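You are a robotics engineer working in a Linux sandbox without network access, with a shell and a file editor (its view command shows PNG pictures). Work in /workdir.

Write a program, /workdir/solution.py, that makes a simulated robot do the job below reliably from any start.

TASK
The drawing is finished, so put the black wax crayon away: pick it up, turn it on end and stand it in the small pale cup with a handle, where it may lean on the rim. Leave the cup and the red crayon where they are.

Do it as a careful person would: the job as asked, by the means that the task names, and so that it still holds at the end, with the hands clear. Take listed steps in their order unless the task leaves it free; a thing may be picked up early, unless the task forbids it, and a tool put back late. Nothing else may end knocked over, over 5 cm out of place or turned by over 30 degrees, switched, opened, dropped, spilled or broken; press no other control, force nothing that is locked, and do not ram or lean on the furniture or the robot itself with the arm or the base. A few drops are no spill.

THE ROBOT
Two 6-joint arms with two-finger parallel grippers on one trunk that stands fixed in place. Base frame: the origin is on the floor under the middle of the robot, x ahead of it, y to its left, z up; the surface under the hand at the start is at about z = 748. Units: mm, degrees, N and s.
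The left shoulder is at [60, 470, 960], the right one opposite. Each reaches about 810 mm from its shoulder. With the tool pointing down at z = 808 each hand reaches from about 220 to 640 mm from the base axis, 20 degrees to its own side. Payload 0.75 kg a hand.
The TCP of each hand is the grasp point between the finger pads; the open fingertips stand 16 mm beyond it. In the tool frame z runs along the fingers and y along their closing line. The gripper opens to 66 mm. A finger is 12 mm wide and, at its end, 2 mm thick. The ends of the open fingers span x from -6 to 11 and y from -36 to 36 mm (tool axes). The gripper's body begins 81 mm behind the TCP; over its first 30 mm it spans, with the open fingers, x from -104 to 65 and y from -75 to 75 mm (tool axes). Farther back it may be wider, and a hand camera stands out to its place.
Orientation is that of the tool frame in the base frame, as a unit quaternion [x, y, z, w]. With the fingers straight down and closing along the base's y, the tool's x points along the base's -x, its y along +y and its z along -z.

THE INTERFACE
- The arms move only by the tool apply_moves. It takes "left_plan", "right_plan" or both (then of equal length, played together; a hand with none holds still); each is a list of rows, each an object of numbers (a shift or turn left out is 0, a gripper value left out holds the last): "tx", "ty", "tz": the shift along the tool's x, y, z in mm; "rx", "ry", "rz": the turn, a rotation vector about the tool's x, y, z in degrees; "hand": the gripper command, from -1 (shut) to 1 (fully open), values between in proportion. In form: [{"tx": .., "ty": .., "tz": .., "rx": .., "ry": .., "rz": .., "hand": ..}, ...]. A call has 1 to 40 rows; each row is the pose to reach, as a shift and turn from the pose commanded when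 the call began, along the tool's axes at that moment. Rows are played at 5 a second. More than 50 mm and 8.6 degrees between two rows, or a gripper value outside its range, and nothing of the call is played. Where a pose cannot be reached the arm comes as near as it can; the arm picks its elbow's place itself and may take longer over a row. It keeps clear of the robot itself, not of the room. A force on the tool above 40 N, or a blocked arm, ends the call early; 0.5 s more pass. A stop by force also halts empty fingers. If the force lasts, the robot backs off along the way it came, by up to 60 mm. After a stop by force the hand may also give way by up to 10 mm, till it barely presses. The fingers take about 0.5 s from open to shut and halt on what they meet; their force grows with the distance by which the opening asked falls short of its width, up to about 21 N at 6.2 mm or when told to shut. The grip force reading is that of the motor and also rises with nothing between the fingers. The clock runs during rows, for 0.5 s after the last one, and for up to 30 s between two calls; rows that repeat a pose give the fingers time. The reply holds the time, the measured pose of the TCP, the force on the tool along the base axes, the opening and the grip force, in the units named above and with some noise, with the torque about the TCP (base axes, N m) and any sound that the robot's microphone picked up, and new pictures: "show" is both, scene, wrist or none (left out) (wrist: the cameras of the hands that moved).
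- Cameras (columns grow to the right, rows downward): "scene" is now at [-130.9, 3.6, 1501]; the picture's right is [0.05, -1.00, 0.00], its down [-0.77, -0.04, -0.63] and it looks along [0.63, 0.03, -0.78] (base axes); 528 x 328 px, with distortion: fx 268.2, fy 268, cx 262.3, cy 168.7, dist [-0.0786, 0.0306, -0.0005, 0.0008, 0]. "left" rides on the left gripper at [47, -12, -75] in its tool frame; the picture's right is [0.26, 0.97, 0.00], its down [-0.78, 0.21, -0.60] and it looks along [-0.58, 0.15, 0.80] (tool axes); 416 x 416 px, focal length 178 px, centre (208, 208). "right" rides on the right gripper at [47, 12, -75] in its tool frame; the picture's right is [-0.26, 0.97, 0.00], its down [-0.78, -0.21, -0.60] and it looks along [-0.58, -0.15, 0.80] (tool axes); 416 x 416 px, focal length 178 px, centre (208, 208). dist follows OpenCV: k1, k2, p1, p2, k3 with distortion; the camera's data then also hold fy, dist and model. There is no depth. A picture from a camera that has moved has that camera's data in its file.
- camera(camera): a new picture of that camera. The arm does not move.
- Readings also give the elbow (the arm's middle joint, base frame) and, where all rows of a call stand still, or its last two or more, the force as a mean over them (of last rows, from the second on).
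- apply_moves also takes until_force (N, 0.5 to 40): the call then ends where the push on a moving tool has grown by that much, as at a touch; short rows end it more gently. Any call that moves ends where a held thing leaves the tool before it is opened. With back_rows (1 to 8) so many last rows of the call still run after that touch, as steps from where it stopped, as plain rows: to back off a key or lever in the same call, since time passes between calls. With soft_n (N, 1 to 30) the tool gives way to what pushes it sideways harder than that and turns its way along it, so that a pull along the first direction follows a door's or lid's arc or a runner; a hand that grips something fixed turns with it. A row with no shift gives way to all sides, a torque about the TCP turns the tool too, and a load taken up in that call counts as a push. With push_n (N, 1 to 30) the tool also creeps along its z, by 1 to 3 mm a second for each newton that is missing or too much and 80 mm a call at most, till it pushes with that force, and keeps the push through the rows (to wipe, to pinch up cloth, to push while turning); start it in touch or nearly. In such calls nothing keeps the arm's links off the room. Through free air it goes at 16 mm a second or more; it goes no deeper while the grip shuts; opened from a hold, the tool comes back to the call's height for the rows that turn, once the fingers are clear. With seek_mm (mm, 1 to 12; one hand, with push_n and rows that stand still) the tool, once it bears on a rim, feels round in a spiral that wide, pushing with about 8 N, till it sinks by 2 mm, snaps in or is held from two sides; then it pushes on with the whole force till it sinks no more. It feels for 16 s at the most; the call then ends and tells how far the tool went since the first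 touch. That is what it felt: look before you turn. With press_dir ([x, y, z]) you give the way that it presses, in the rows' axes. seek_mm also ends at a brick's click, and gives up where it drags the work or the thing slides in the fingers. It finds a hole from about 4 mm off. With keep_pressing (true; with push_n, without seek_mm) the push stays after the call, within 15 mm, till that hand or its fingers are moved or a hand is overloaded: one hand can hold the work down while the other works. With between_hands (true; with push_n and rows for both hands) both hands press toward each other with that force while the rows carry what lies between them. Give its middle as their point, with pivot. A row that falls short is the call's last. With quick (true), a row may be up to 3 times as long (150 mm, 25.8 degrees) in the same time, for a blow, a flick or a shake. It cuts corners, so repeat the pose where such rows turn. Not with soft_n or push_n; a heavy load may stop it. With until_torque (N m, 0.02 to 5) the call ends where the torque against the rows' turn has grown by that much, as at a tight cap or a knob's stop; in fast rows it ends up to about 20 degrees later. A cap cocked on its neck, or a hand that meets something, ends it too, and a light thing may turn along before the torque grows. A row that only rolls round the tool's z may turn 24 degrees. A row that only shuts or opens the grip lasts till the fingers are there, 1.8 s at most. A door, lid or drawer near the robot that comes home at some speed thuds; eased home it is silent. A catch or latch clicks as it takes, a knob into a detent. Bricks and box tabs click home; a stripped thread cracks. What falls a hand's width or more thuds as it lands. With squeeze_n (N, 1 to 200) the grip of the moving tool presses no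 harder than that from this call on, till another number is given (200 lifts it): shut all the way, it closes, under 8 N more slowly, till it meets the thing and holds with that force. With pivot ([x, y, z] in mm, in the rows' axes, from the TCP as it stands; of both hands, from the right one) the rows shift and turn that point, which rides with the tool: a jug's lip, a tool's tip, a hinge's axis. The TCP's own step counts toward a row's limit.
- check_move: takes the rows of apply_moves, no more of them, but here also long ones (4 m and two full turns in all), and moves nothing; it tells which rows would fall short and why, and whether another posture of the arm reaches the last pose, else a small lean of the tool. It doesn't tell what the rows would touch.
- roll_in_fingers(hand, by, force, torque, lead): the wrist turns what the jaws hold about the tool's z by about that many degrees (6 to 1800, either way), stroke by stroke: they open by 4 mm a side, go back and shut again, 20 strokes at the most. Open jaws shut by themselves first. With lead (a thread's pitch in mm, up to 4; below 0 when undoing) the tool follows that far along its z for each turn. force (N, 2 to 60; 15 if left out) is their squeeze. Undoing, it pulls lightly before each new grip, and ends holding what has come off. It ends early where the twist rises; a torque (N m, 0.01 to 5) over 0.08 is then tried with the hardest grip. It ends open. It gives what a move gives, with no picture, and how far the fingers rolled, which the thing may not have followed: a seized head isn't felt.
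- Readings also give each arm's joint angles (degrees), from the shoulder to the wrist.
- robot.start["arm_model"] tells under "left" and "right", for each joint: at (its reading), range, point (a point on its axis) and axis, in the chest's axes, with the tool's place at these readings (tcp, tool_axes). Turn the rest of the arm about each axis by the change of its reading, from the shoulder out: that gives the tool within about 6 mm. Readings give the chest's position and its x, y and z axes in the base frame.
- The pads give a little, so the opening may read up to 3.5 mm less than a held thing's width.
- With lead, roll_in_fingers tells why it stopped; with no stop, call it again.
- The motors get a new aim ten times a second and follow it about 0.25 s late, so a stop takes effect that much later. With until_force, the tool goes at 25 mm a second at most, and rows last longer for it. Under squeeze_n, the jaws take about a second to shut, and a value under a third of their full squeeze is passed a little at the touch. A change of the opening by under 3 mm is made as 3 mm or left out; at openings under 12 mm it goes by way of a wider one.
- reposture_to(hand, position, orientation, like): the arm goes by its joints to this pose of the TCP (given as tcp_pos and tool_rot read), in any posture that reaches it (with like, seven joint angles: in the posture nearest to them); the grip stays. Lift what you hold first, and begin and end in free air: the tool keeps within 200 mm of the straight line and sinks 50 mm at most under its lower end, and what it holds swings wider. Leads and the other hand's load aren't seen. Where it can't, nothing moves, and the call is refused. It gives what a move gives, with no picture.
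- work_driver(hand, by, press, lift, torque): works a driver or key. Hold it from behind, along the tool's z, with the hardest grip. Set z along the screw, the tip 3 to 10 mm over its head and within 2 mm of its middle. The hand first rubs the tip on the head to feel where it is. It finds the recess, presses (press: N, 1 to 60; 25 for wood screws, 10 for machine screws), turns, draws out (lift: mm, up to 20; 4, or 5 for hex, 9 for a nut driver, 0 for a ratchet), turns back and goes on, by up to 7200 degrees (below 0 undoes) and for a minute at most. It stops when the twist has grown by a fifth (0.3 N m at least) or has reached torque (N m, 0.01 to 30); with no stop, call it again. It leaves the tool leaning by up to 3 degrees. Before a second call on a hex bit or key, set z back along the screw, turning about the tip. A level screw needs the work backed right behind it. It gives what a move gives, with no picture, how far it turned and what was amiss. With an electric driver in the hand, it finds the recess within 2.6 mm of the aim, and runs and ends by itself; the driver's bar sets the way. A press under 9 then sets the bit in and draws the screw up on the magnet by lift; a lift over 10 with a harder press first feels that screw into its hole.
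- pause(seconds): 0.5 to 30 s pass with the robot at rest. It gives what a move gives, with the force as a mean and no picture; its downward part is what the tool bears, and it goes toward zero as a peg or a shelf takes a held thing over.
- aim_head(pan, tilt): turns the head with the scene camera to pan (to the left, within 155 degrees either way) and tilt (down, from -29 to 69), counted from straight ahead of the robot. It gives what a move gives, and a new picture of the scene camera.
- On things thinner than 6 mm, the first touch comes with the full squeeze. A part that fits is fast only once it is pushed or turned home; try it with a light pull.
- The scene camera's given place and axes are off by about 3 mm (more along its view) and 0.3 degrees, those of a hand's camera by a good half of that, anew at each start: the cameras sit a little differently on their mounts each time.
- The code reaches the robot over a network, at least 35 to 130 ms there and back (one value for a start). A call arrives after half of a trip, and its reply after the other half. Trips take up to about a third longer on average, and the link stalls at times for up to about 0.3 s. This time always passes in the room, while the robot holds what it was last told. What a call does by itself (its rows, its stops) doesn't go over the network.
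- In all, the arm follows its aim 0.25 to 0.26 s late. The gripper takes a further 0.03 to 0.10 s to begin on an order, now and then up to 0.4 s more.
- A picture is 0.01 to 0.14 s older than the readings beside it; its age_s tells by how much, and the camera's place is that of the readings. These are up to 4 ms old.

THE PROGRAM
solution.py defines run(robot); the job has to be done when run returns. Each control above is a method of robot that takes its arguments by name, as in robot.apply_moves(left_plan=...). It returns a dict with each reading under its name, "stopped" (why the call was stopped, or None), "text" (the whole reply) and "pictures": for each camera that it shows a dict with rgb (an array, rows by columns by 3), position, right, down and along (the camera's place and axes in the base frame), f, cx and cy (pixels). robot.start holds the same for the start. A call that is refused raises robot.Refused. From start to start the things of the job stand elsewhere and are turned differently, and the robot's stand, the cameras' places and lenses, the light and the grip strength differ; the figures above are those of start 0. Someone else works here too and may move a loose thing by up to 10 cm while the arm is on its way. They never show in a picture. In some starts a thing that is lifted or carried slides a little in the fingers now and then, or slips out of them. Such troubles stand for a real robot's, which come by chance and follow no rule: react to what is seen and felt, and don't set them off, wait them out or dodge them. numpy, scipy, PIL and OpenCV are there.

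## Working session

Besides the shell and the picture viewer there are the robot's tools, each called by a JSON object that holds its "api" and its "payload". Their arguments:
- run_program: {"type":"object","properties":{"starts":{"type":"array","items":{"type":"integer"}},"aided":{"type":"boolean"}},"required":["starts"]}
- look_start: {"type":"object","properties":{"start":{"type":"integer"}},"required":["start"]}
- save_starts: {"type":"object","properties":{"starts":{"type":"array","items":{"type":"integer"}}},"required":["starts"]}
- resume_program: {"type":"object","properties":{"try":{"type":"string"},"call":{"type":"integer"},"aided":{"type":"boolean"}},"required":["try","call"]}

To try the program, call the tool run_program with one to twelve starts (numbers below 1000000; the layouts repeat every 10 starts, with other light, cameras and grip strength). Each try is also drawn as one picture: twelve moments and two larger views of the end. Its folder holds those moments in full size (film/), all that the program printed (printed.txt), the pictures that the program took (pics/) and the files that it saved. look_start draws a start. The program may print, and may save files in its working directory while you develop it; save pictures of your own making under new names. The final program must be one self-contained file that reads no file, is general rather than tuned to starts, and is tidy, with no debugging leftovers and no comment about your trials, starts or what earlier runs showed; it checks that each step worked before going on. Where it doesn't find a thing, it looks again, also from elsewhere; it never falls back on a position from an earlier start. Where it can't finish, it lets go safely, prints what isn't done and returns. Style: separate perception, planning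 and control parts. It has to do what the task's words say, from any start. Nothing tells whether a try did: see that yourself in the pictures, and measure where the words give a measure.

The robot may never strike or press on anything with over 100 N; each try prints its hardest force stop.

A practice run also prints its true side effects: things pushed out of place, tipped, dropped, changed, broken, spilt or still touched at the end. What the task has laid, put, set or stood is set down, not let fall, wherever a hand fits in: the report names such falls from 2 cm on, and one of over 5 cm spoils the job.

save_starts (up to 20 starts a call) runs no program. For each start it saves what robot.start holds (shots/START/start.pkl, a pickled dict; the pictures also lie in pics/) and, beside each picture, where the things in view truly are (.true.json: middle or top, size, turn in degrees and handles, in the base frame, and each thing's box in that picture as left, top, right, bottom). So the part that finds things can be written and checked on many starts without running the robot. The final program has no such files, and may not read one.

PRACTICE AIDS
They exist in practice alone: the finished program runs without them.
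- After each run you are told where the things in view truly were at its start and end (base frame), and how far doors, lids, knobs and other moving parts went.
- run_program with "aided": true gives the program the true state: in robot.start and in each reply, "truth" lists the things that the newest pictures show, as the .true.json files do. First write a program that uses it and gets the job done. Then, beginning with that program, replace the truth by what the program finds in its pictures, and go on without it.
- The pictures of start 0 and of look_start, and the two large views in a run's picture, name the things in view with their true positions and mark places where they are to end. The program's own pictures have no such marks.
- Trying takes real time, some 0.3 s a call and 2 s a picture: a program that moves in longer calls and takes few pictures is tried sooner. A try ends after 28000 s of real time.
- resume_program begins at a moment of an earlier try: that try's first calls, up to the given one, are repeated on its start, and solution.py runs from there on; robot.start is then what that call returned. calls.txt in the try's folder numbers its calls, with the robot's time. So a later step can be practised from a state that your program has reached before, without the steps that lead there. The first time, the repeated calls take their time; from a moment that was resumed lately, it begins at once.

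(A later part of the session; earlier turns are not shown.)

View /workdir/tmp/m.png

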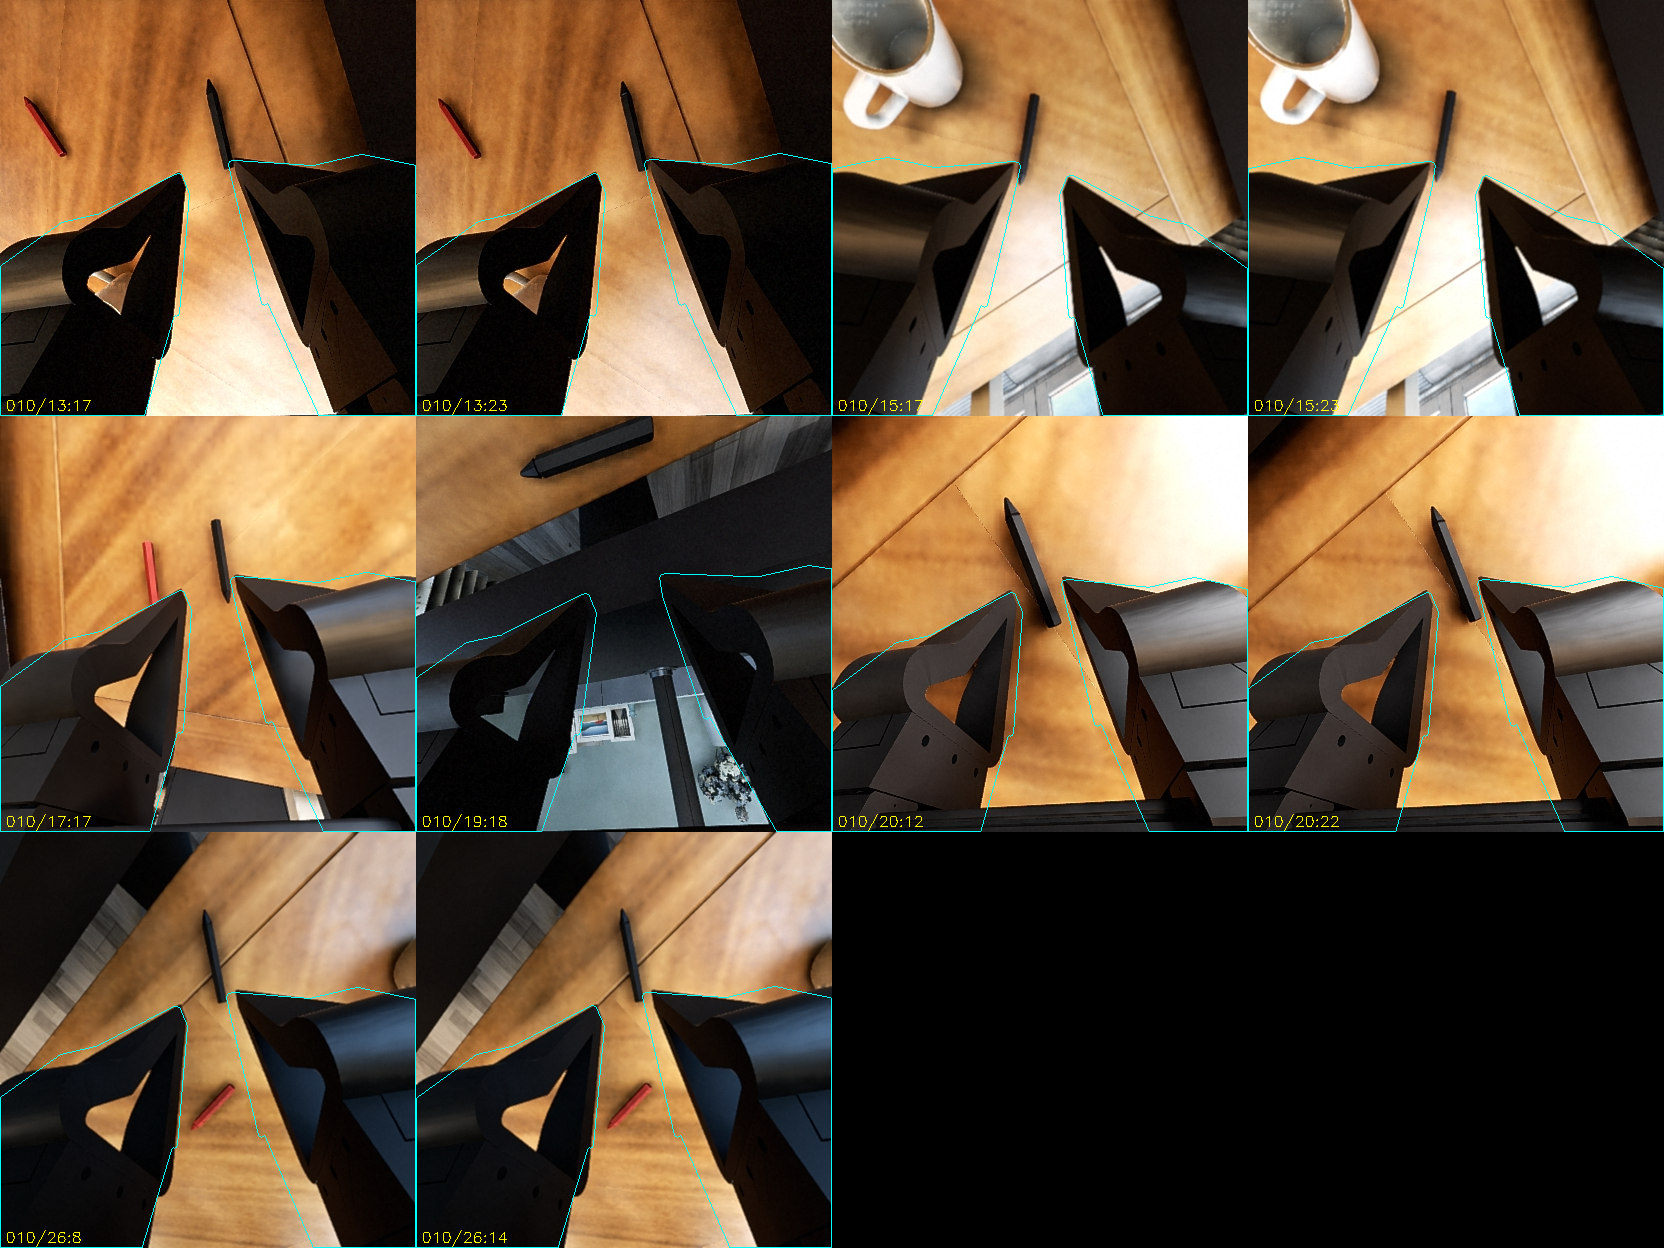

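```bash
cd /workdir/dev && wc -l p*.py && cat p0_head.py p1_see.py
```

```text
   53 p0_head.py
  376 p1_see.py
  346 p2_plan.py
  250 p2_plan_old.py
  343 p3_act.py
   47 p9_dev.py
 1415 total
"""Stand the black wax crayon in the espresso cup.

The crayon is pinched near one end with the hand leaning, turned on end by
swinging the hand over, and lowered into the cup under the hand's camera.
Units are mm and degrees, in the base frame unless stated otherwise.
"""
from dataclasses import dataclass, replace
from functools import cache

import cv2
import numpy as np
from scipy import ndimage, optimize
from scipy.spatial.transform import Rotation

UP = np.array([0.0, 0.0, 1.0])
TABLE_Z = 748.0
DECK_FRONT_X, DECK_BOTTOM_Z, DECK_TOP_Z = 175.0, 790.0, 835.0   # the plate that carries the arms

CRAYON_LENGTH, CRAYON_RADIUS = 83.0, 5.5
CUP_HEIGHT, CUP_DEPTH, CUP_RADIUS, CUP_HANDLE_REACH = 58.0, 50.0, 30.0, 66.0

FULL_OPENING = 66.0
FINGER_END = 16.0                           # beyond the TCP
FINGER_HALF_WIDTH = 6.0


def unit(vector):
    return vector / np.linalg.norm(vector, axis=-1, keepdims=True)


def level(heading):
    """The level unit vector that points along a heading."""
    angle = np.radians(heading)
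    return np.stack([np.cos(angle), np.sin(angle), np.zeros_like(angle)], -1)


def heading_of(vector):
    return np.degrees(np.arctan2(vector[..., 1], vector[..., 0]))


def wrap(angle):
    return (angle + 180.0) % 360.0 - 180.0




def axis_turn(old, new):
    """The smaller turn between two headings of a thing whose ends count alike."""
    return wrap(2 * (new - old)) / 2


def grid(*ranges):
    return np.stack(np.meshgrid(*ranges, indexing="ij"), -1).reshape(-1, len(ranges))
# ---------------------------------------------------------------- perception

TABLE_AREA = ((150.0, 625.0), (-560.0, 560.0))      # x and y ranges in which things are sought
RIM_RINGS = ((29.3, 1.5), (25.7, 1.0))              # radius, and depth under the cup's top
CUP_FOOT_ROUNDING = 12.0
HANDLE_LINE = ((42, 11), (50, 10), (57, 14), (60, 22), (57, 31), (50, 38))   # likewise


@dataclass
class Crayon:
    """A crayon that lies on the table."""
    centre: np.ndarray
    heading: float

    @property
    def ends(self):
        half = level(self.heading) * CRAYON_LENGTH / 2
        return self.centre - half, self.centre + half

    def is_near(self, other, distance, angle):
        turn = axis_turn(self.heading, other.heading)
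        return np.linalg.norm(self.centre - other.centre) < distance and abs(turn) < angle


@dataclass
class Cup:
    """The middle of the cup's top, its axis, and its handle's heading where that is known."""
    rim: np.ndarray
    axis: np.ndarray
    handle: float = None


@dataclass
class Layout:
    cup: Cup
    crayon: Crayon
    others: list


class View:
    """A picture with its camera."""

    def __init__(self, picture):
        self.rgb = np.asarray(picture["rgb"], np.float32) / 255.0
        self.position = np.asarray(picture["position"], float)
        self.axes = np.array([picture["right"], picture["down"], picture["along"]], float)
        self.focal = np.array([picture["f"], picture.get("fy", picture["f"])], float)
        self.centre = np.array([picture["cx"], picture["cy"]], float) - 0.5
        self.dist = np.asarray(picture.get("dist", np.zeros(5)), float)
        self.hidden = np.zeros(self.rgb.shape[:2], bool)
        self.brightness = cv2.GaussianBlur(self.rgb[..., 0], (0, 0), 0.6)

    def project(self, points):
        seen = (points - self.position) @ self.axes.T
        flat = np.clip(seen[..., :2] / np.maximum(seen[..., 2:], 1.0), -20.0, 20.0)
        if self.dist.any():
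            k1, k2, p1, p2, k3 = self.dist
            x, y = flat[..., 0], flat[..., 1]
            r2 = np.minimum(x * x + y * y, 2.0)
            gain = 1 + r2 * (k1 + r2 * (k2 + r2 * k3))
            flat = np.stack([x * gain + 2 * p1 * x * y + p2 * (r2 + 2 * x * x),
                             y * gain + 2 * p2 * x * y + p1 * (r2 + 2 * y * y)], -1)
        return flat * self.focal + self.centre

    def rays(self, pixels):
        flat = (np.reshape(pixels, (-1, 1, 2)) - self.centre) / self.focal
        flat = cv2.undistortPoints(flat, np.eye(3), self.dist)[:, 0]
        return np.c_[flat, np.ones(len(flat))] @ self.axes

    def on_level(self, pixels, z):
        rays = self.rays(pixels)
        return self.position + rays * (z - self.position[2]) / np.minimum(rays[:, 2:], -1e-3)

    def sample(self, image, points, outside=np.nan):
        """The values of a one-channel image where the points appear."""
        pixels = self.project(points)
        return ndimage.map_coordinates(image, [pixels[..., 1], pixels[..., 0]], order=1, cval=outside)

    def hide(self, points, border=3):
        """Marks what lies behind the convex hull of the points as unseen."""
        hull = cv2.convexHull(np.round(self.project(points)).astype(np.int32))
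        mask = np.zeros(self.hidden.shape, np.uint8)
        cv2.fillConvexPoly(mask, hull, 1)
        cv2.polylines(mask, [hull], True, 1, 2 * border)
        self.hidden |= mask > 0

    @property
    def warmth(self):
        """How orange each pixel is: high on the wood, low on the cup."""
        red, blue = self.rgb[..., 0], self.rgb[..., 2]
        return (red - blue) / (red + blue + 0.08)


def finger_hulls(opening):
    """Convex parts that cover the two fingers, in the tool frame."""
    blade = [(-6, 0, 16), (6, 0, 16), (-6, 2, 16), (6, 2, 16),
             (-15, 0, -48), (16, 0, -48), (-15, 26, -27), (16, 26, -27)]
    root = [(x, y, z) for x in (-15, 18) for y, z in ((2, -48), (18, -28), (34, -28), (44, -48), (44, -72), (6, -72))]
    return [(np.array(part, float) + (0, opening / 2, 0)) * (1, side, 1) for part in (blade, root) for side in (-1, 1)]


def find_crayons(view, size_slack):
    """The black and the red crayons that lie in full view, as two lists.

    Their distance is taken from the table's height; size_slack is the share by
    which a black one's length may then differ from the true one.
    """
    across = 2 * CRAYON_RADIUS * view.focal[0] / max(view.position[2] - TABLE_Z, 60.0)
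    smooth = cv2.GaussianBlur(view.rgb, (0, 0), max(0.7, across / 12))
    red, green = smooth[..., 0], smooth[..., 1]
    kernel = np.ones((2 * int(1.2 * across + 3) + 1,) * 2, np.uint8)

    def against_surroundings(channel):
        return channel / (cv2.morphologyEx(channel, cv2.MORPH_CLOSE, kernel) + 0.01)

    warm = view.warmth > 0.07
    wood_level = np.median(np.r_[red[warm & (red > 0.25)], 1.0])
    wood = warm & (red > 0.3 * wood_level)
    hue = (green + 0.03) / (red + 0.03)
    is_red = (against_surroundings(hue) < 0.75) & (hue < 0.5) & (red > 0.45 * wood_level)
    is_dark = (against_surroundings(red) < (0.45 if across > 7 else 0.55)) | (red < 0.3 * wood_level)
    if across > 7:
        core = ndimage.binary_opening(is_dark & (cv2.blur(view.warmth, (3, 3)) < 0.33), np.ones((3, 3)))
        is_dark = ndimage.binary_dilation(core, iterations=3, mask=is_dark)     # without grooves and shadows
    is_black = red - green < 0.22 * wood_level
    return (lying_sticks(view, is_dark, is_black, wood, size_slack),
            lying_sticks(view, is_red, ~is_black, wood, 0.6))


def lying_sticks(view, mask, colour, wood, size_slack):
    """The blobs of a mask with a crayon's shape, that colour and wood around them, as points on the table."""
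    labels, _ = ndimage.label(mask & ~view.hidden, np.ones((3, 3)))
    sizes = np.bincount(labels.ravel())
    unseen = ndimage.binary_dilation(view.hidden, border_value=1)
    found = []
    for index in np.flatnonzero((sizes >= 15) & (sizes < 8000)):
        blob = labels == index
        points = view.on_level(np.argwhere(blob)[:, ::-1], TABLE_Z + CRAYON_RADIUS)
        middle, along, ahead = long_axis(points)
        length, width = np.ptp(ahead), np.sqrt(12) * np.std((points - middle) @ np.cross(UP, along))
        inside = all(low < value < high for value, (low, high) in zip(middle, TABLE_AREA))
        if not (inside and abs(length / CRAYON_LENGTH - 1) < size_slack and 4.0 < width < 0.3 * length):
            continue
        around = ndimage.binary_dilation(blob, iterations=5) & ~ndimage.binary_dilation(blob, iterations=2)
        if not unseen[blob].any() and colour[blob].mean() > 0.6 and wood[around & ~unseen].mean() > 0.7:
            found.append(points)
    return found


def long_axis(points):
    """The points' middle, their main direction, and their places along it."""
    middle = points.mean(0)
    along = np.linalg.svd(points - middle, full_matrices=False)[2][0]
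    return middle, along, (points - middle) @ along


def crayon_at(points, eye):
    """The crayon that covers these points of the table, and its apparent length."""
    middle, along, ahead = long_axis(points)
    aside = (points - middle) @ np.cross(UP, along)
    ends = np.array([ahead.min(), ahead.max()])
    widths = [np.ptp(aside[np.abs(ahead - end) < 0.08 * np.ptp(ahead)]) for end in ends]
    blunt = int(np.argmax(widths))
    ray = middle + ends[blunt] * along - eye
    ends[blunt] -= np.sign(ends[blunt]) * min(CRAYON_RADIUS * abs(ray @ along / ray[2]), 4.0)
    return Crayon(middle + ends.mean() * along, float(heading_of(along))), np.ptp(ends)


def crayons_from_afar(view):
    """The black crayons (the one of the truest length first) and the red ones on the table."""
    black, red = ([crayon_at(points, view.position) for points in sticks] for sticks in find_crayons(view, 0.35))
    black.sort(key=lambda found: abs(found[1] - CRAYON_LENGTH))
    return [crayon for crayon, _ in black], [crayon for crayon, _ in red]


def crayon_close_by(view):
    """The black crayon under a hand's camera, with its distance taken from its length, or None."""
    sticks = find_crayons(view, 0.25)[0]
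    if not sticks:
        return None
    crayon, length = min((crayon_at(points, view.position) for points in sticks),
                         key=lambda found: abs(found[1] - CRAYON_LENGTH))
    length += 1.5 * (view.position[2] - TABLE_Z) / view.focal[0]    # what blur takes off the point
    return replace(crayon, centre=view.position + (crayon.centre - view.position) * CRAYON_LENGTH / length)


def stick_profile(view, start, direction, distances):
    """The brightness along a line in space, and on the darker side of a crayon lying on that line."""
    points = start + distances[:, None] * direction
    aside = unit(np.cross(direction, start - view.position))

    def darkest(offsets):
        return np.min([view.sample(view.brightness, points + offset * aside) for offset in offsets], 0)

    return darkest((-2.0, -1.0, 0.0, 1.0, 2.0)), darkest((-10.0, 10.0))


def free_length(view, pinch, direction):
    """How far a held crayon is seen to stand out from the pinch, or None."""
    distances = np.arange(18.0, CRAYON_LENGTH + 10.0, 0.5)
    on, beside = stick_profile(view, pinch, direction, distances)
    black = np.quantile(on[:40], 0.4)
    contrast = np.nan_to_num(beside - black)
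    present = np.nan_to_num(1.0 - 2.0 * np.clip((on - black) / np.maximum(contrast, 0.05), 0, 1))
    evidence = np.cumsum(present * np.clip(contrast / 0.15, 0, 1))
    last = int(np.argmax(evidence))
    ends_in_view = evidence[last] - evidence[last:].min() > 2.0
    return distances[last] if black < 0.35 and evidence[last] > 8.0 and ends_in_view else None


class Edges:
    """How strongly a view shows an edge at each pixel and in each direction."""

    DIRECTIONS = 12
    UNSEEN = 0.22

    def __init__(self, view, spread):
        self.view = view
        image = cv2.GaussianBlur(np.sqrt(view.rgb + 0.02), (0, 0), 0.7)
        gx, gy = (cv2.Sobel(image, cv2.CV_32F, *order, scale=0.125) for order in ((1, 0), (0, 1)))
        xx, xy, yy = ((a * b).sum(-1) for a, b in ((gx, gx), (gx, gy), (gy, gy)))
        layers = []
        for angle in np.linspace(0, np.pi, self.DIRECTIONS + 1):
            cos, sin = float(np.cos(angle)), float(np.sin(angle))
            along = np.maximum(cos * cos * xx + 2 * cos * sin * xy + sin * sin * yy, 0)
            strength = np.maximum(np.sqrt(np.maximum(xx + yy - along, 0)) - 1.5 * np.sqrt(along), 0)
            layer = np.where(view.hidden, np.float32(self.UNSEEN), strength / (strength + 0.025))
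            layers.append(cv2.GaussianBlur(layer, (0, 0), spread))
        self.layers = np.array(layers)

    def along(self, points, tangents):
        pixels = self.view.project(points)
        step = self.view.project(points + tangents) - pixels
        layer = np.arctan2(step[..., 1], step[..., 0]) % np.pi * self.DIRECTIONS / np.pi
        return ndimage.map_coordinates(self.layers, [layer, pixels[..., 1], pixels[..., 0]],
                                       order=1, cval=self.UNSEEN)


def cup_contours(rims, axis, eye, count):
    """Points and tangents on the rim's two rings (first) and on the outline of each cup."""
    to_eye = eye - rims
    flat = to_eye - np.outer(to_eye @ axis, axis)
    near = unit(flat)[:, None]
    aside = np.cross(axis, near)
    rims = rims[:, None]

    def spokes(angles):
        cos, sin = np.cos(angles)[..., None], np.sin(angles)[..., None]
        return cos * near + sin * aside, cos * aside - sin * near

    outward, round_about = spokes(np.linspace(0, 2 * np.pi, count, endpoint=False)[None])
    points = [rims + radius * outward - depth * axis for radius, depth in RIM_RINGS]
    tangents = [round_about] * len(RIM_RINGS)

    flank = np.arccos(np.minimum(CUP_RADIUS / np.linalg.norm(flat, axis=1), 1.0))[:, None]
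    depths = np.linspace(8.0, CUP_HEIGHT - CUP_FOOT_ROUNDING, count // 4)[:, None]
    for side in (-1, 1):
        points.append(rims + CUP_RADIUS * spokes(side * flank)[0] - depths * axis)
        tangents.append(np.broadcast_to(axis, points[-1].shape))

    outward, round_about = spokes(flank * np.linspace(-0.85, 0.85, count // 3))
    core = rims + (CUP_RADIUS - CUP_FOOT_ROUNDING) * outward - (CUP_HEIGHT - CUP_FOOT_ROUNDING) * axis
    points.append(core + CUP_FOOT_ROUNDING * unit(np.cross(round_about, eye - core)))
    tangents.append(round_about)
    return np.concatenate(points, 1), np.concatenate(tangents, 1)


def cup_fit(edges, rims, axis, count):
    return edges.along(*cup_contours(rims, axis, edges.view.position, count)).mean(1)


def best_apart(points, scores, distance, count):
    """The best points, each at least that distance from the better ones."""
    chosen = []
    scores = scores.copy()
    while len(chosen) < count and np.isfinite(scores).any():
        chosen.append(points[np.argmax(scores)])
        scores[np.linalg.norm(points - chosen[-1], axis=1) < distance] = -np.inf
    return chosen


def find_cups(view):
    """What may be the cup, seen from afar: pale things on the table with its outline, the likeliest first."""
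    warmth, edges = view.warmth, Edges(view, 0.6)
    circle = level(np.arange(0.0, 360.0, 30.0))
    mouth = np.r_[16 * circle[::2], 8 * circle[1::4]]
    wood = 62 * circle - 40 * UP

    def score(rims):
        inside = view.sample(warmth, rims[:, None] + mouth, 1.0).mean(1)
        around = np.quantile(view.sample(warmth, rims[:, None] + wood, 0.0), 0.55, axis=1)
        lit = view.sample(view.rgb[..., 1], rims[:, None] + 27 * circle, 0.0).mean(1)
        paleness = np.clip((around - inside) / np.maximum(around, 0.15), 0.0, 0.4) / 0.4 * (lit > 0.22)
        scores = np.zeros(len(rims))
        likely = paleness > 0.2
        scores[likely] = paleness[likely] * cup_fit(edges, rims[likely], UP, 24)
        return scores

    rims = grid(*(np.arange(low + 30, high - 30, 5.0) for low, high in TABLE_AREA), [TABLE_Z + CUP_HEIGHT])
    nearby = grid(np.arange(-4.0, 5.0), np.arange(-4.0, 5.0), [0.0])
    rims = np.concatenate([rim + nearby for rim in best_apart(rims, score(rims), 15.0, 6)])
    scores = score(rims)
    DEBUG['find_cup'] = (scores.max(), np.max(scores[np.linalg.norm(rims - rims[np.argmax(scores)], axis=1) > 40], initial=0))
    scores[scores < 0.25] = -np.inf
    return [Cup(rim, UP, handle_heading(view, rim)) for rim in best_apart(rims, scores, 40.0, 3)]


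def handle_heading(view, rim):
    """Where a pale arc stands out from the wood beside the cup, or None."""
    headings = np.arange(0.0, 360.0, 5.0)

    def arcs(image, turn):
        return np.stack([view.sample(image, rim + radius * level(headings + turn) - depth * UP, 0.0)
                         for radius, depth in HANDLE_LINE[1:-1]], 1).mean(1)

    blue = view.rgb[..., 2] - 0.4 * view.rgb[..., 0]
    contrast = arcs(blue, 0.0) - np.maximum(arcs(blue, -16.0), arcs(blue, 16.0))
    best = np.argmax(contrast)
    rival = contrast[np.abs(wrap(headings - headings[best])) > 30].max()
    DEBUG['handle'] = (contrast[best], rival)
    return headings[best] if contrast[best] > 0.03 + 1.5 * max(rival, 0.0) else None


def track_cup(view, guess, reach):
    """The cup within reach of a guess, seen from close by, or None."""
    toward = unit(guess.rim - view.position)
    distance = np.linalg.norm(guess.rim - view.position)
    aside = unit(np.cross(toward, UP))
    step = 2.5 * distance / view.focal[0]
    sideways = np.arange(-reach, reach + step, step)
    offsets = grid(sideways, sideways, np.linspace(-0.6, 0.6, 2 * int(reach / 10) + 3) * reach)
    rims = guess.rim + offsets @ np.array([aside, np.cross(aside, toward), toward])
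    coarse, fine = Edges(view, 2.0), Edges(view, 0.8)

    def cup_at(values):
        return values[:3], unit(guess.axis + np.r_[values[3:], 0.0] / 40.0)

    def misfit(values, edges):
        rim, axis = cup_at(values)
        strayed = np.sum(np.square((rim - guess.rim) / reach)) + np.sum(np.square((axis - UP) / 0.1))
        return 0.006 * strayed - cup_fit(edges, rim[None], axis, 48)[0]

    fits = []
    for rim in best_apart(rims, cup_fit(coarse, rims, guess.axis, 16), 6.0, 5):
        values = np.r_[rim, 0.0, 0.0]
        for edges, size in ((coarse, 3.0), (fine, 1.5)):
            simplex = values + np.r_[np.zeros((1, 5)), size * np.eye(5)]
            fit = optimize.minimize(misfit, values, (edges,), "Nelder-Mead",
                                    options=dict(initial_simplex=simplex, xatol=0.15, fatol=1e-3))
            values = fit.x
        fits.append(fit)
    rim, axis = cup_at(min(fits, key=lambda fit: fit.fun).x)

    points, tangents = (part[0, :96] for part in cup_contours(rim[None], axis, view.position, 48))
    seen = view.sample(view.hidden.astype(np.float32), points, 1.0) < 0.5
    support = fine.along(points, tangents)[seen]
    DEBUG['track'] = (seen.mean(), support.mean() if seen.any() else 0, np.quantile(support, 0.25) if seen.any() else 0, sorted(-f.fun for f in fits)[::-1])
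    if seen.mean() < 0.3 or support.mean() < 0.3:
        return None
    return replace(guess, rim=rim, axis=axis)


def stands_in_cup(view, cup):
    """Whether a black stick is seen to rise out of the cup's mouth."""
    floor, mouth = cup.rim - CUP_DEPTH * cup.axis, np.array([0.0, 9.0, 18.0])[:, None, None]
    best = 0.0
    for foot in floor + np.r_[np.zeros((1, 3)), 19.0 * level(np.arange(0.0, 360.0, 30.0))]:
        for passage in cup.rim + (mouth * level(np.arange(0.0, 360.0, 15.0))).reshape(-1, 3):
            distances = np.arange(-8.0, 10.0, 1.5)
            on, beside = stick_profile(view, passage, unit(passage - foot), distances)
            best = max(best, np.mean(on < 0.45 * beside - 0.02))
    DEBUG['in_cup'] = best
    return best > 0.7


DEBUG = {}
```

```bash
cd /workdir/dev && cat p2_plan.py
```

```text
# ------------------------------------------------------------------ planning

GRIP_INSET = 15.0           # crayon left sticking out behind the pinch
PICK_OPENING, RAKE_OPENING, RELEASE_OPENING = 30.0, 44.0, 22.0
RAKE_GAP = 16.0             # between the fingertips and the crayon's axis, before the stroke
LOOK_HEIGHT = 85.0
TRAVEL_HEIGHTS = TABLE_Z + np.array([100.0, 135.0, 175.0, 240.0])
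FARTHEST_X = 650.0          # flowers stand beyond


def tool_axes(heading, tilt):
    """Axes of a tool whose x lies over heading and whose fingers swing by tilt toward it."""
    ahead = level(heading)
    sin, cos = np.sin(np.radians(tilt))[..., None], np.cos(np.radians(tilt))[..., None]
    x, z = cos * ahead + sin * UP, sin * ahead - cos * UP
    return np.stack([x, np.cross(z, x), z], -1)


@dataclass
class Pose:
    """A pose of the TCP with the fingers' closing line level."""
    position: np.ndarray
    heading: float
    tilt: float

    @property
    def axes(self):
        return tool_axes(self.heading, self.tilt)

    def shifted(self, shift):
        return replace(self, position=self.position + shift)

    def raised_to(self, z):
        return self.shifted(UP * max(z - self.position[2], 0.0))

    def following(self, old, new):
        """The pose that stands to a new sighting of the crayon as this one does to the old."""
        turn = axis_turn(old.heading, new.heading)
        offset = Rotation.from_euler("z", turn, degrees=True).apply(self.position - old.centre)
        return Pose(new.centre + offset, self.heading + turn, self.tilt)

    def as_row(self):
        return np.r_[self.position, self.heading, self.tilt]


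@dataclass
class Hold:
    """The crayon in the fingers: where it is pinched and where its free end is, in the tool frame."""
    pinch: np.ndarray
    end: np.ndarray

    @classmethod
    def as_picked(cls, tilt):
        pinch = fingertip_corner(tilt) + CRAYON_RADIUS * tool_axes(0.0, tilt)[2]
        return cls(pinch, pinch + (CRAYON_LENGTH - GRIP_INSET) * tool_axes(0.0, tilt)[0])

    @property
    def length(self):
        return np.linalg.norm(self.end - self.pinch)

    @property
    def direction(self):
        return unit(self.end - self.pinch)

    @property
    def pitch(self):
        return np.degrees(np.arctan2(self.direction[2], self.direction[0]))

    def as_seen(self, length):
        """The hold whose free end is seen where a length puts it; sliding and turning share the change."""
        across = np.cross(self.direction, (0.0, 1.0, 0.0))
        return replace(self, end=self.end + (length - self.length) * (0.5 * self.direction - 0.78 * across))

    def outline(self):
        return np.concatenate([end + 7.5 * np.r_[np.eye(3), -np.eye(3)] for end in (self.pinch, self.end)])


def fingertip_corner(tilt):
    """The corner of the fingertips that meets the table first, in the tool frame."""
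    return np.array([-FINGER_HALF_WIDTH * np.sign(tilt), 0.0, FINGER_END])


def grasp_pose(crayon, heading, tilt):
    """The pose that pinches a lying crayon near its rear end, as seen along the heading."""
    ahead = level(crayon.heading) * np.sign(level(crayon.heading) @ level(heading))
    pinch = crayon.centre - (CRAYON_LENGTH / 2 - GRIP_INSET) * ahead
    return Pose(pinch - tool_axes(heading, tilt) @ Hold.as_picked(tilt).pinch, heading, tilt)


def rake_pose(crayon, heading, tilt):
    """The pose with both fingertips on the table behind a crayon, to draw it along the heading."""
    spot = crayon.centre - RAKE_GAP * level(heading) - CRAYON_RADIUS * UP
    return Pose(spot - tool_axes(heading, tilt) @ np.array([0.0, 0.0, FINGER_END + 3.0]), heading, tilt)


def look_pose(pose):
    """A pose over a grasp or rake pose, from which the hand's camera sees all of the crayon."""
    return pose.shifted(LOOK_HEIGHT * UP - 15.0 * level(pose.heading))


def insertion_pose(cup, hold, heading, tilt):
    """The pose in which the held crayon stands on the cup's floor, clear of the wall.

    Fingers that lie nearly level stay a little higher, to keep off the rim.
    """
    axes = tool_axes(heading, tilt)
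    down = axes @ hold.direction
    depth = CUP_DEPTH - np.interp(hold.pitch, (8.0, 25.0), (5.0, 0.0))
    foot = cup.rim - depth * cup.axis + 0.35 * depth * (down / -down[2] + UP)
    return Pose(foot - axes @ hold.end, heading, tilt)


def insertion_stages(cup, insertion):
    """The poses that lead to an insertion; the hand's camera sees the cup's mouth from each."""
    back = level(insertion.heading)
    aside = np.cross(UP, back) * np.sign(np.cross(UP, back)[0])
    return [insertion.shifted((CUP_DEPTH + over) * cup.axis + short * back + beside * aside)
            for over, short, beside in ((24, 80, 35), (20, 35, 0), (12, 0, 0), (-15, 0, 0), (-35, 0, 0))]


def retreat_pose(insertion):
    return insertion.shifted(20.0 * UP - 50.0 * insertion.axes[:, 2])


def park_pose(shoulder):
    """A pose that leaves the table open to the head's camera and to the other arm."""
    return Pose(np.array([320.0, 0.92 * shoulder[1], 1000.0]), 180.0, 0.0)


def scouting_poses(shoulder):
    """Poses from which the hand's camera sees the arm's half of the table, also under the deck."""
    side = np.sign(shoulder[1])
    return [Pose(np.array([x, side * y, 930.0]), heading, tilt)
            for x, y, heading, tilt in ((300, 300, 180, 50), (300, 80, 180, 50), (400, 100, 180, 15), (400, 300, 180, 15))]


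def sample_path(poses, step=30.0, turn=6.0):
    """Rows (x, y, z, heading, tilt) along straight legs through the poses."""
    keys = [pose.as_row() for pose in poses]
    rows = [keys[0]]
    for start, end in zip(keys, keys[1:]):
        change = end - start
        count = int(np.ceil(max(np.linalg.norm(change[:3]) / step, np.hypot(*change[3:]) / turn)))
        rows += [start + change * (i + 1) / count for i in range(count)]
    return np.array(rows)


class Kinematics:
    """Closed-form inverse kinematics of an arm, with the elbow up and the wrist bent down."""

    def __init__(self, model, chest):
        points = np.array(model["point"])
        upper_arm = points[3] - points[1]
        self.shoulder = points[1] + chest
        self.upper = np.linalg.norm(upper_arm)
        self.fore = np.linalg.norm(points[5] - points[3])
        self.hand = np.linalg.norm(model["tcp"] - points[5])
        outward = np.cross(model["axis"][1], UP)
        self.kink = np.degrees(np.arctan2(upper_arm @ outward, upper_arm[2])) - model["at"][1]
        self.limits = np.delete(np.array(model["range"], float), 2, axis=0)
        self.limits[2, 0] = self.kink + 14.0    # short of full stretch
        self.limits[4, 0] = 6.0                 # short of a straight wrist

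    def solve(self, positions, axes):
        """Joint angles, wrist points and elbow points for a series of tool poses."""
        tool_x, tool_z = axes[..., 0], axes[..., 2]
        wrist = positions - self.hand * tool_z
        span = wrist - self.shoulder
        length = np.linalg.norm(span, axis=-1)
        swing = heading_of(span)
        bend = np.arccos(np.clip((length ** 2 - self.upper ** 2 - self.fore ** 2)
                                 / (2 * self.upper * self.fore), -1, 1))
        lift = np.arccos(span[:, 2] / length) - np.arctan2(
            self.fore * np.sin(bend), self.upper + self.fore * np.cos(bend))
        elbow = self.shoulder + self.upper * (np.sin(lift)[:, None] * level(swing) + np.cos(lift)[:, None] * UP)
        forearm = unit(wrist - elbow)
        side = level(swing + 90.0)
        pitch = np.arccos(np.clip((forearm * tool_z).sum(-1), -1, 1))
        roll = np.arctan2((tool_z * side).sum(-1), (tool_z * np.cross(side, forearm)).sum(-1))
        hinge = unit(np.cross(forearm, tool_z) + 1e-9 * side)
        spin = np.arctan2((tool_x * hinge).sum(-1), (tool_x * np.cross(hinge, tool_z)).sum(-1))
        joints = np.c_[swing, np.degrees(lift) - self.kink, np.degrees(bend) + self.kink,
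                       np.degrees(np.c_[roll, pitch, spin])]
        return joints, wrist, elbow

    def margin(self, joints):
        """Degrees left to the nearest joint limit; negative where a joint would have to jump."""
        if len(joints) > 1 and np.abs(np.diff(joints, axis=0)).max() > 30.0:
            return -90.0
        return min((joints - self.limits[:, 0]).min(), (self.limits[:, 1] - joints).min())


def hand_outline(opening, hold):
    """Points on the fingers and what they hold (first) and on the gripper's body, in the tool frame."""
    fingers = [(x, side * (opening / 2 + y), z)
               for z, xs, y in ((FINGER_END, (-6, 6), 2), (0, (-8, 10), 11), (-28, (-12, 16), 30), (-55, (-15, 18), 44))
               for x in xs for side in (-1, 1)]
    if hold is not None:
        fingers += [hold.end + 8.0 * hold.direction, (hold.end + hold.pinch) / 2]
    rail = grid((-36, 0, 36), np.linspace(-75, 75, 7), (-81, -111))
    camera = grid((35, 65), (-25, 0, 25), (-62, -100))
    rear = grid((-104, -70), (-38, 0, 38), (-81, -140))
    return np.array(fingers, float), np.r_[rail, camera, rear]


def box_distance(sideways, upward):
    """Distance to a solid, from how far a point lies beyond its side and over its top."""
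    return np.hypot(np.maximum(sideways, 0), np.maximum(upward, 0)) + np.minimum(np.maximum(sideways, upward), 0)


def segment_distance(points, start, end):
    along = np.clip((points - start) @ (end - start) / np.sum((end - start) ** 2), 0, 1)
    return np.linalg.norm(points - start - along[..., None] * (end - start), axis=-1)


def ranked(options):
    """The feasible ones of the (cost, ...) options, the cheapest first."""
    return sorted((option for option in options if np.isfinite(option[0])), key=lambda option: option[0])


class Planner:
    """Chooses poses and paths for one arm among the things of a layout."""

    def __init__(self, kinematics, layout):
        self.kinematics, self.layout = kinematics, layout

    def thing_distance(self, points, with_cup=True):
        """How far the points are from the deck and from the things that are to stay where they are."""
        beyond_deck = np.maximum(points[..., 2] - DECK_TOP_Z, DECK_BOTTOM_Z - points[..., 2])
        distances = [box_distance(points[..., 0] - DECK_FRONT_X, beyond_deck)]
        distances += [segment_distance(points, *other.ends) - CRAYON_RADIUS for other in self.layout.others]
        cup = self.layout.cup
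        if with_cup and cup is not None:
            flat = points[..., :2] - cup.rim[:2]
            beside = np.linalg.norm(flat, axis=-1) - (CUP_HANDLE_REACH if cup.handle is None else CUP_RADIUS)
            if cup.handle is not None:
                handle_end = (CUP_HANDLE_REACH - 8) * level(cup.handle)[:2]
                beside = np.minimum(beside, segment_distance(flat, np.zeros(2), handle_end) - 10)
            distances.append(box_distance(beside, points[..., 2] - TABLE_Z - CUP_HEIGHT))
        return np.min(distances, 0)

    def strain(self, poses, opening, hold=None, into_cup=False, room=34.0):
        """A cost for going through the poses that grows as room runs out; inf where there is none."""
        rows = sample_path(poses)
        positions, axes = rows[:, :3], tool_axes(rows[:, 3], rows[:, 4])
        joints, wrist, elbow = self.kinematics.solve(positions, axes)
        margin = self.kinematics.margin(joints)
        if margin < 2.0:
            return np.inf
        fingers, body = (positions[:, None] + np.einsum("nij,kj->nki", axes, points)
                         for points in hand_outline(opening, hold))
        links = np.stack([wrist + share * (end - wrist) for end, share in
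                          ((positions, 0.25), (elbow, 0.0), (elbow, 0.25), (elbow, 0.5))], 1)
        gap = self.thing_distance(fingers, not into_cup).min() + 12.0
        if hold is not None:
            gap = min(gap, fingers[..., 2].min() - TABLE_Z)
        for points, radius in ((body, 0.0), (links, 50.0)):
            nearest = min(self.thing_distance(points).min(), points[..., 2].min() - TABLE_Z,
                          FARTHEST_X - points[..., 0].max())
            gap = min(gap, nearest - radius)
        if gap < 10.0:
            return np.inf
        return (max(0.0, 20.0 - margin) / 6.0) ** 2 + (7.0 * max(0.0, 1.0 - gap / room)) ** 2

    def grasps(self, crayon):
        """Ways to pinch a lying crayon, as ranked (cost, pose)."""
        options = []
        for way in (0.0, 180.0):
            for tilt, tilt_cost in ((28.0, 0.0), (22.0, 1.0), (15.0, 4.0), (8.0, 9.0)):
                for skew in (0.0, -8.0, 8.0):
                    pose = grasp_pose(crayon, crayon.heading + way + skew, tilt)
                    cost = self.strain([look_pose(pose), pose.shifted(35 * UP), pose], PICK_OPENING)
                    options.append((cost + tilt_cost + abs(skew) / 3, pose))
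        return ranked(options)

    def rakes(self, crayon):
        """Ways to draw a lying crayon sideways, as ranked (cost, first pose, stroke, crayon afterward)."""
        options = []
        for heading, stroke in grid(crayon.heading + np.array([-110, -90, -70, 70, 90, 110]), (40.0, 75.0)):
            after = Crayon(crayon.centre + (stroke - 5.0) * level(heading), heading + 90.0)
            if self.thing_distance(np.linspace(*after.ends, 5)).min() < 12.0:
                continue
            for tilt in (-35.0, -25.0, -12.0, 0.0, 15.0):
                pose = rake_pose(crayon, heading, tilt)
                poses = [look_pose(pose), pose.shifted(35 * UP), pose, pose.shifted(stroke * level(heading))]
                skew = axis_turn(crayon.heading, after.heading)
                options.append((self.strain(poses, RAKE_OPENING) + abs(skew) / 5, pose, stroke, after))
        return ranked(options)

    def insertions(self, hold):
        """Ways to stand the held crayon in the cup, as ranked (cost, pose)."""
        cup = self.layout.cup
        options = []
        for heading in heading_of(self.kinematics.shoulder - cup.rim) + np.arange(-120.0, 121.0, 10.0):
            for lean, lean_cost in ((15.0, 0.0), (9.0, 1.5), (20.0, 1.5)):
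                pose = insertion_pose(cup, hold, heading, hold.pitch - 90.0 + lean)
                cost = self.strain([*insertion_stages(cup, pose), pose], RELEASE_OPENING, into_cup=True)
                options.append((cost + lean_cost, pose))
        return ranked(options)

    def layings(self, hold):
        """Ways to lay the held crayon down in the open, within reach of both arms, as ranked (cost, pose)."""
        options = []
        for x, y, heading in grid((310.0, 360.0, 410.0), np.arange(-150.0, 151.0, 50.0), np.arange(90.0, 271.0, 45.0)):
            crayon = Crayon(np.array([x, y, TABLE_Z + CRAYON_RADIUS]), heading)
            pose = grasp_pose(crayon, heading, np.clip(hold.pitch, 8.0, 28.0))
            if self.thing_distance(np.linspace(*crayon.ends, 5)).min() > 35.0:
                cost = self.strain([look_pose(pose), pose], PICK_OPENING)
                options.append((cost + np.hypot(x - 340.0, y) / 30.0, pose))
        return ranked(options)

    def route(self, start, goal, opening, hold=None):
        """Poses that lead from start up, across the table and down to goal, or None."""
        options = []
        for height, laps, inset in grid(TRAVEL_HEIGHTS, (0.0, -360.0, 360.0), (0.0, 0.3)):
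            end = replace(goal, heading=start.heading + wrap(goal.heading - start.heading) + laps)
            shift = inset * (end.position - start.position)
            crossing = [start.shifted(shift).raised_to(height), end.shifted(-shift).raised_to(height)]
            for tilt in (None, 0.0, start.tilt, goal.tilt):
                poses = [pose if tilt is None else replace(pose, tilt=tilt) for pose in crossing] + [end]
                length = len(sample_path([start, *poses], step=15.0))
                options.append((self.strain([start, *poses], opening, hold, room=60.0) + length / 4.0, poses))
        options = ranked(options)
        return options[0][1] if options else None


def ways_to_fetch(planners, crayon):
    """Ranked (cost, side, pose, stroke): grasps, whose stroke is 0, and rakes that make room for one."""
    @cache
    def insertion_cost(side, tilt):
        return min([cost for cost, _ in planners[side].insertions(Hold.as_picked(tilt))], default=30.0)

    def grasps(lying):
        return ranked((cost + insertion_cost(side, pose.tilt), side, pose, 0.0)
                      for side, planner in planners.items() for cost, pose in planner.grasps(lying))

    def least(options):
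        return options[0][0] if options else 60.0

    options = grasps(crayon)
    if least(options) > 15.0:
        options += [(12.0 + cost + least(grasps(after)), side, pose, stroke)
                    for side, planner in planners.items() for cost, pose, stroke, after in planner.rakes(crayon)[:12]]
    return ranked(options)
```

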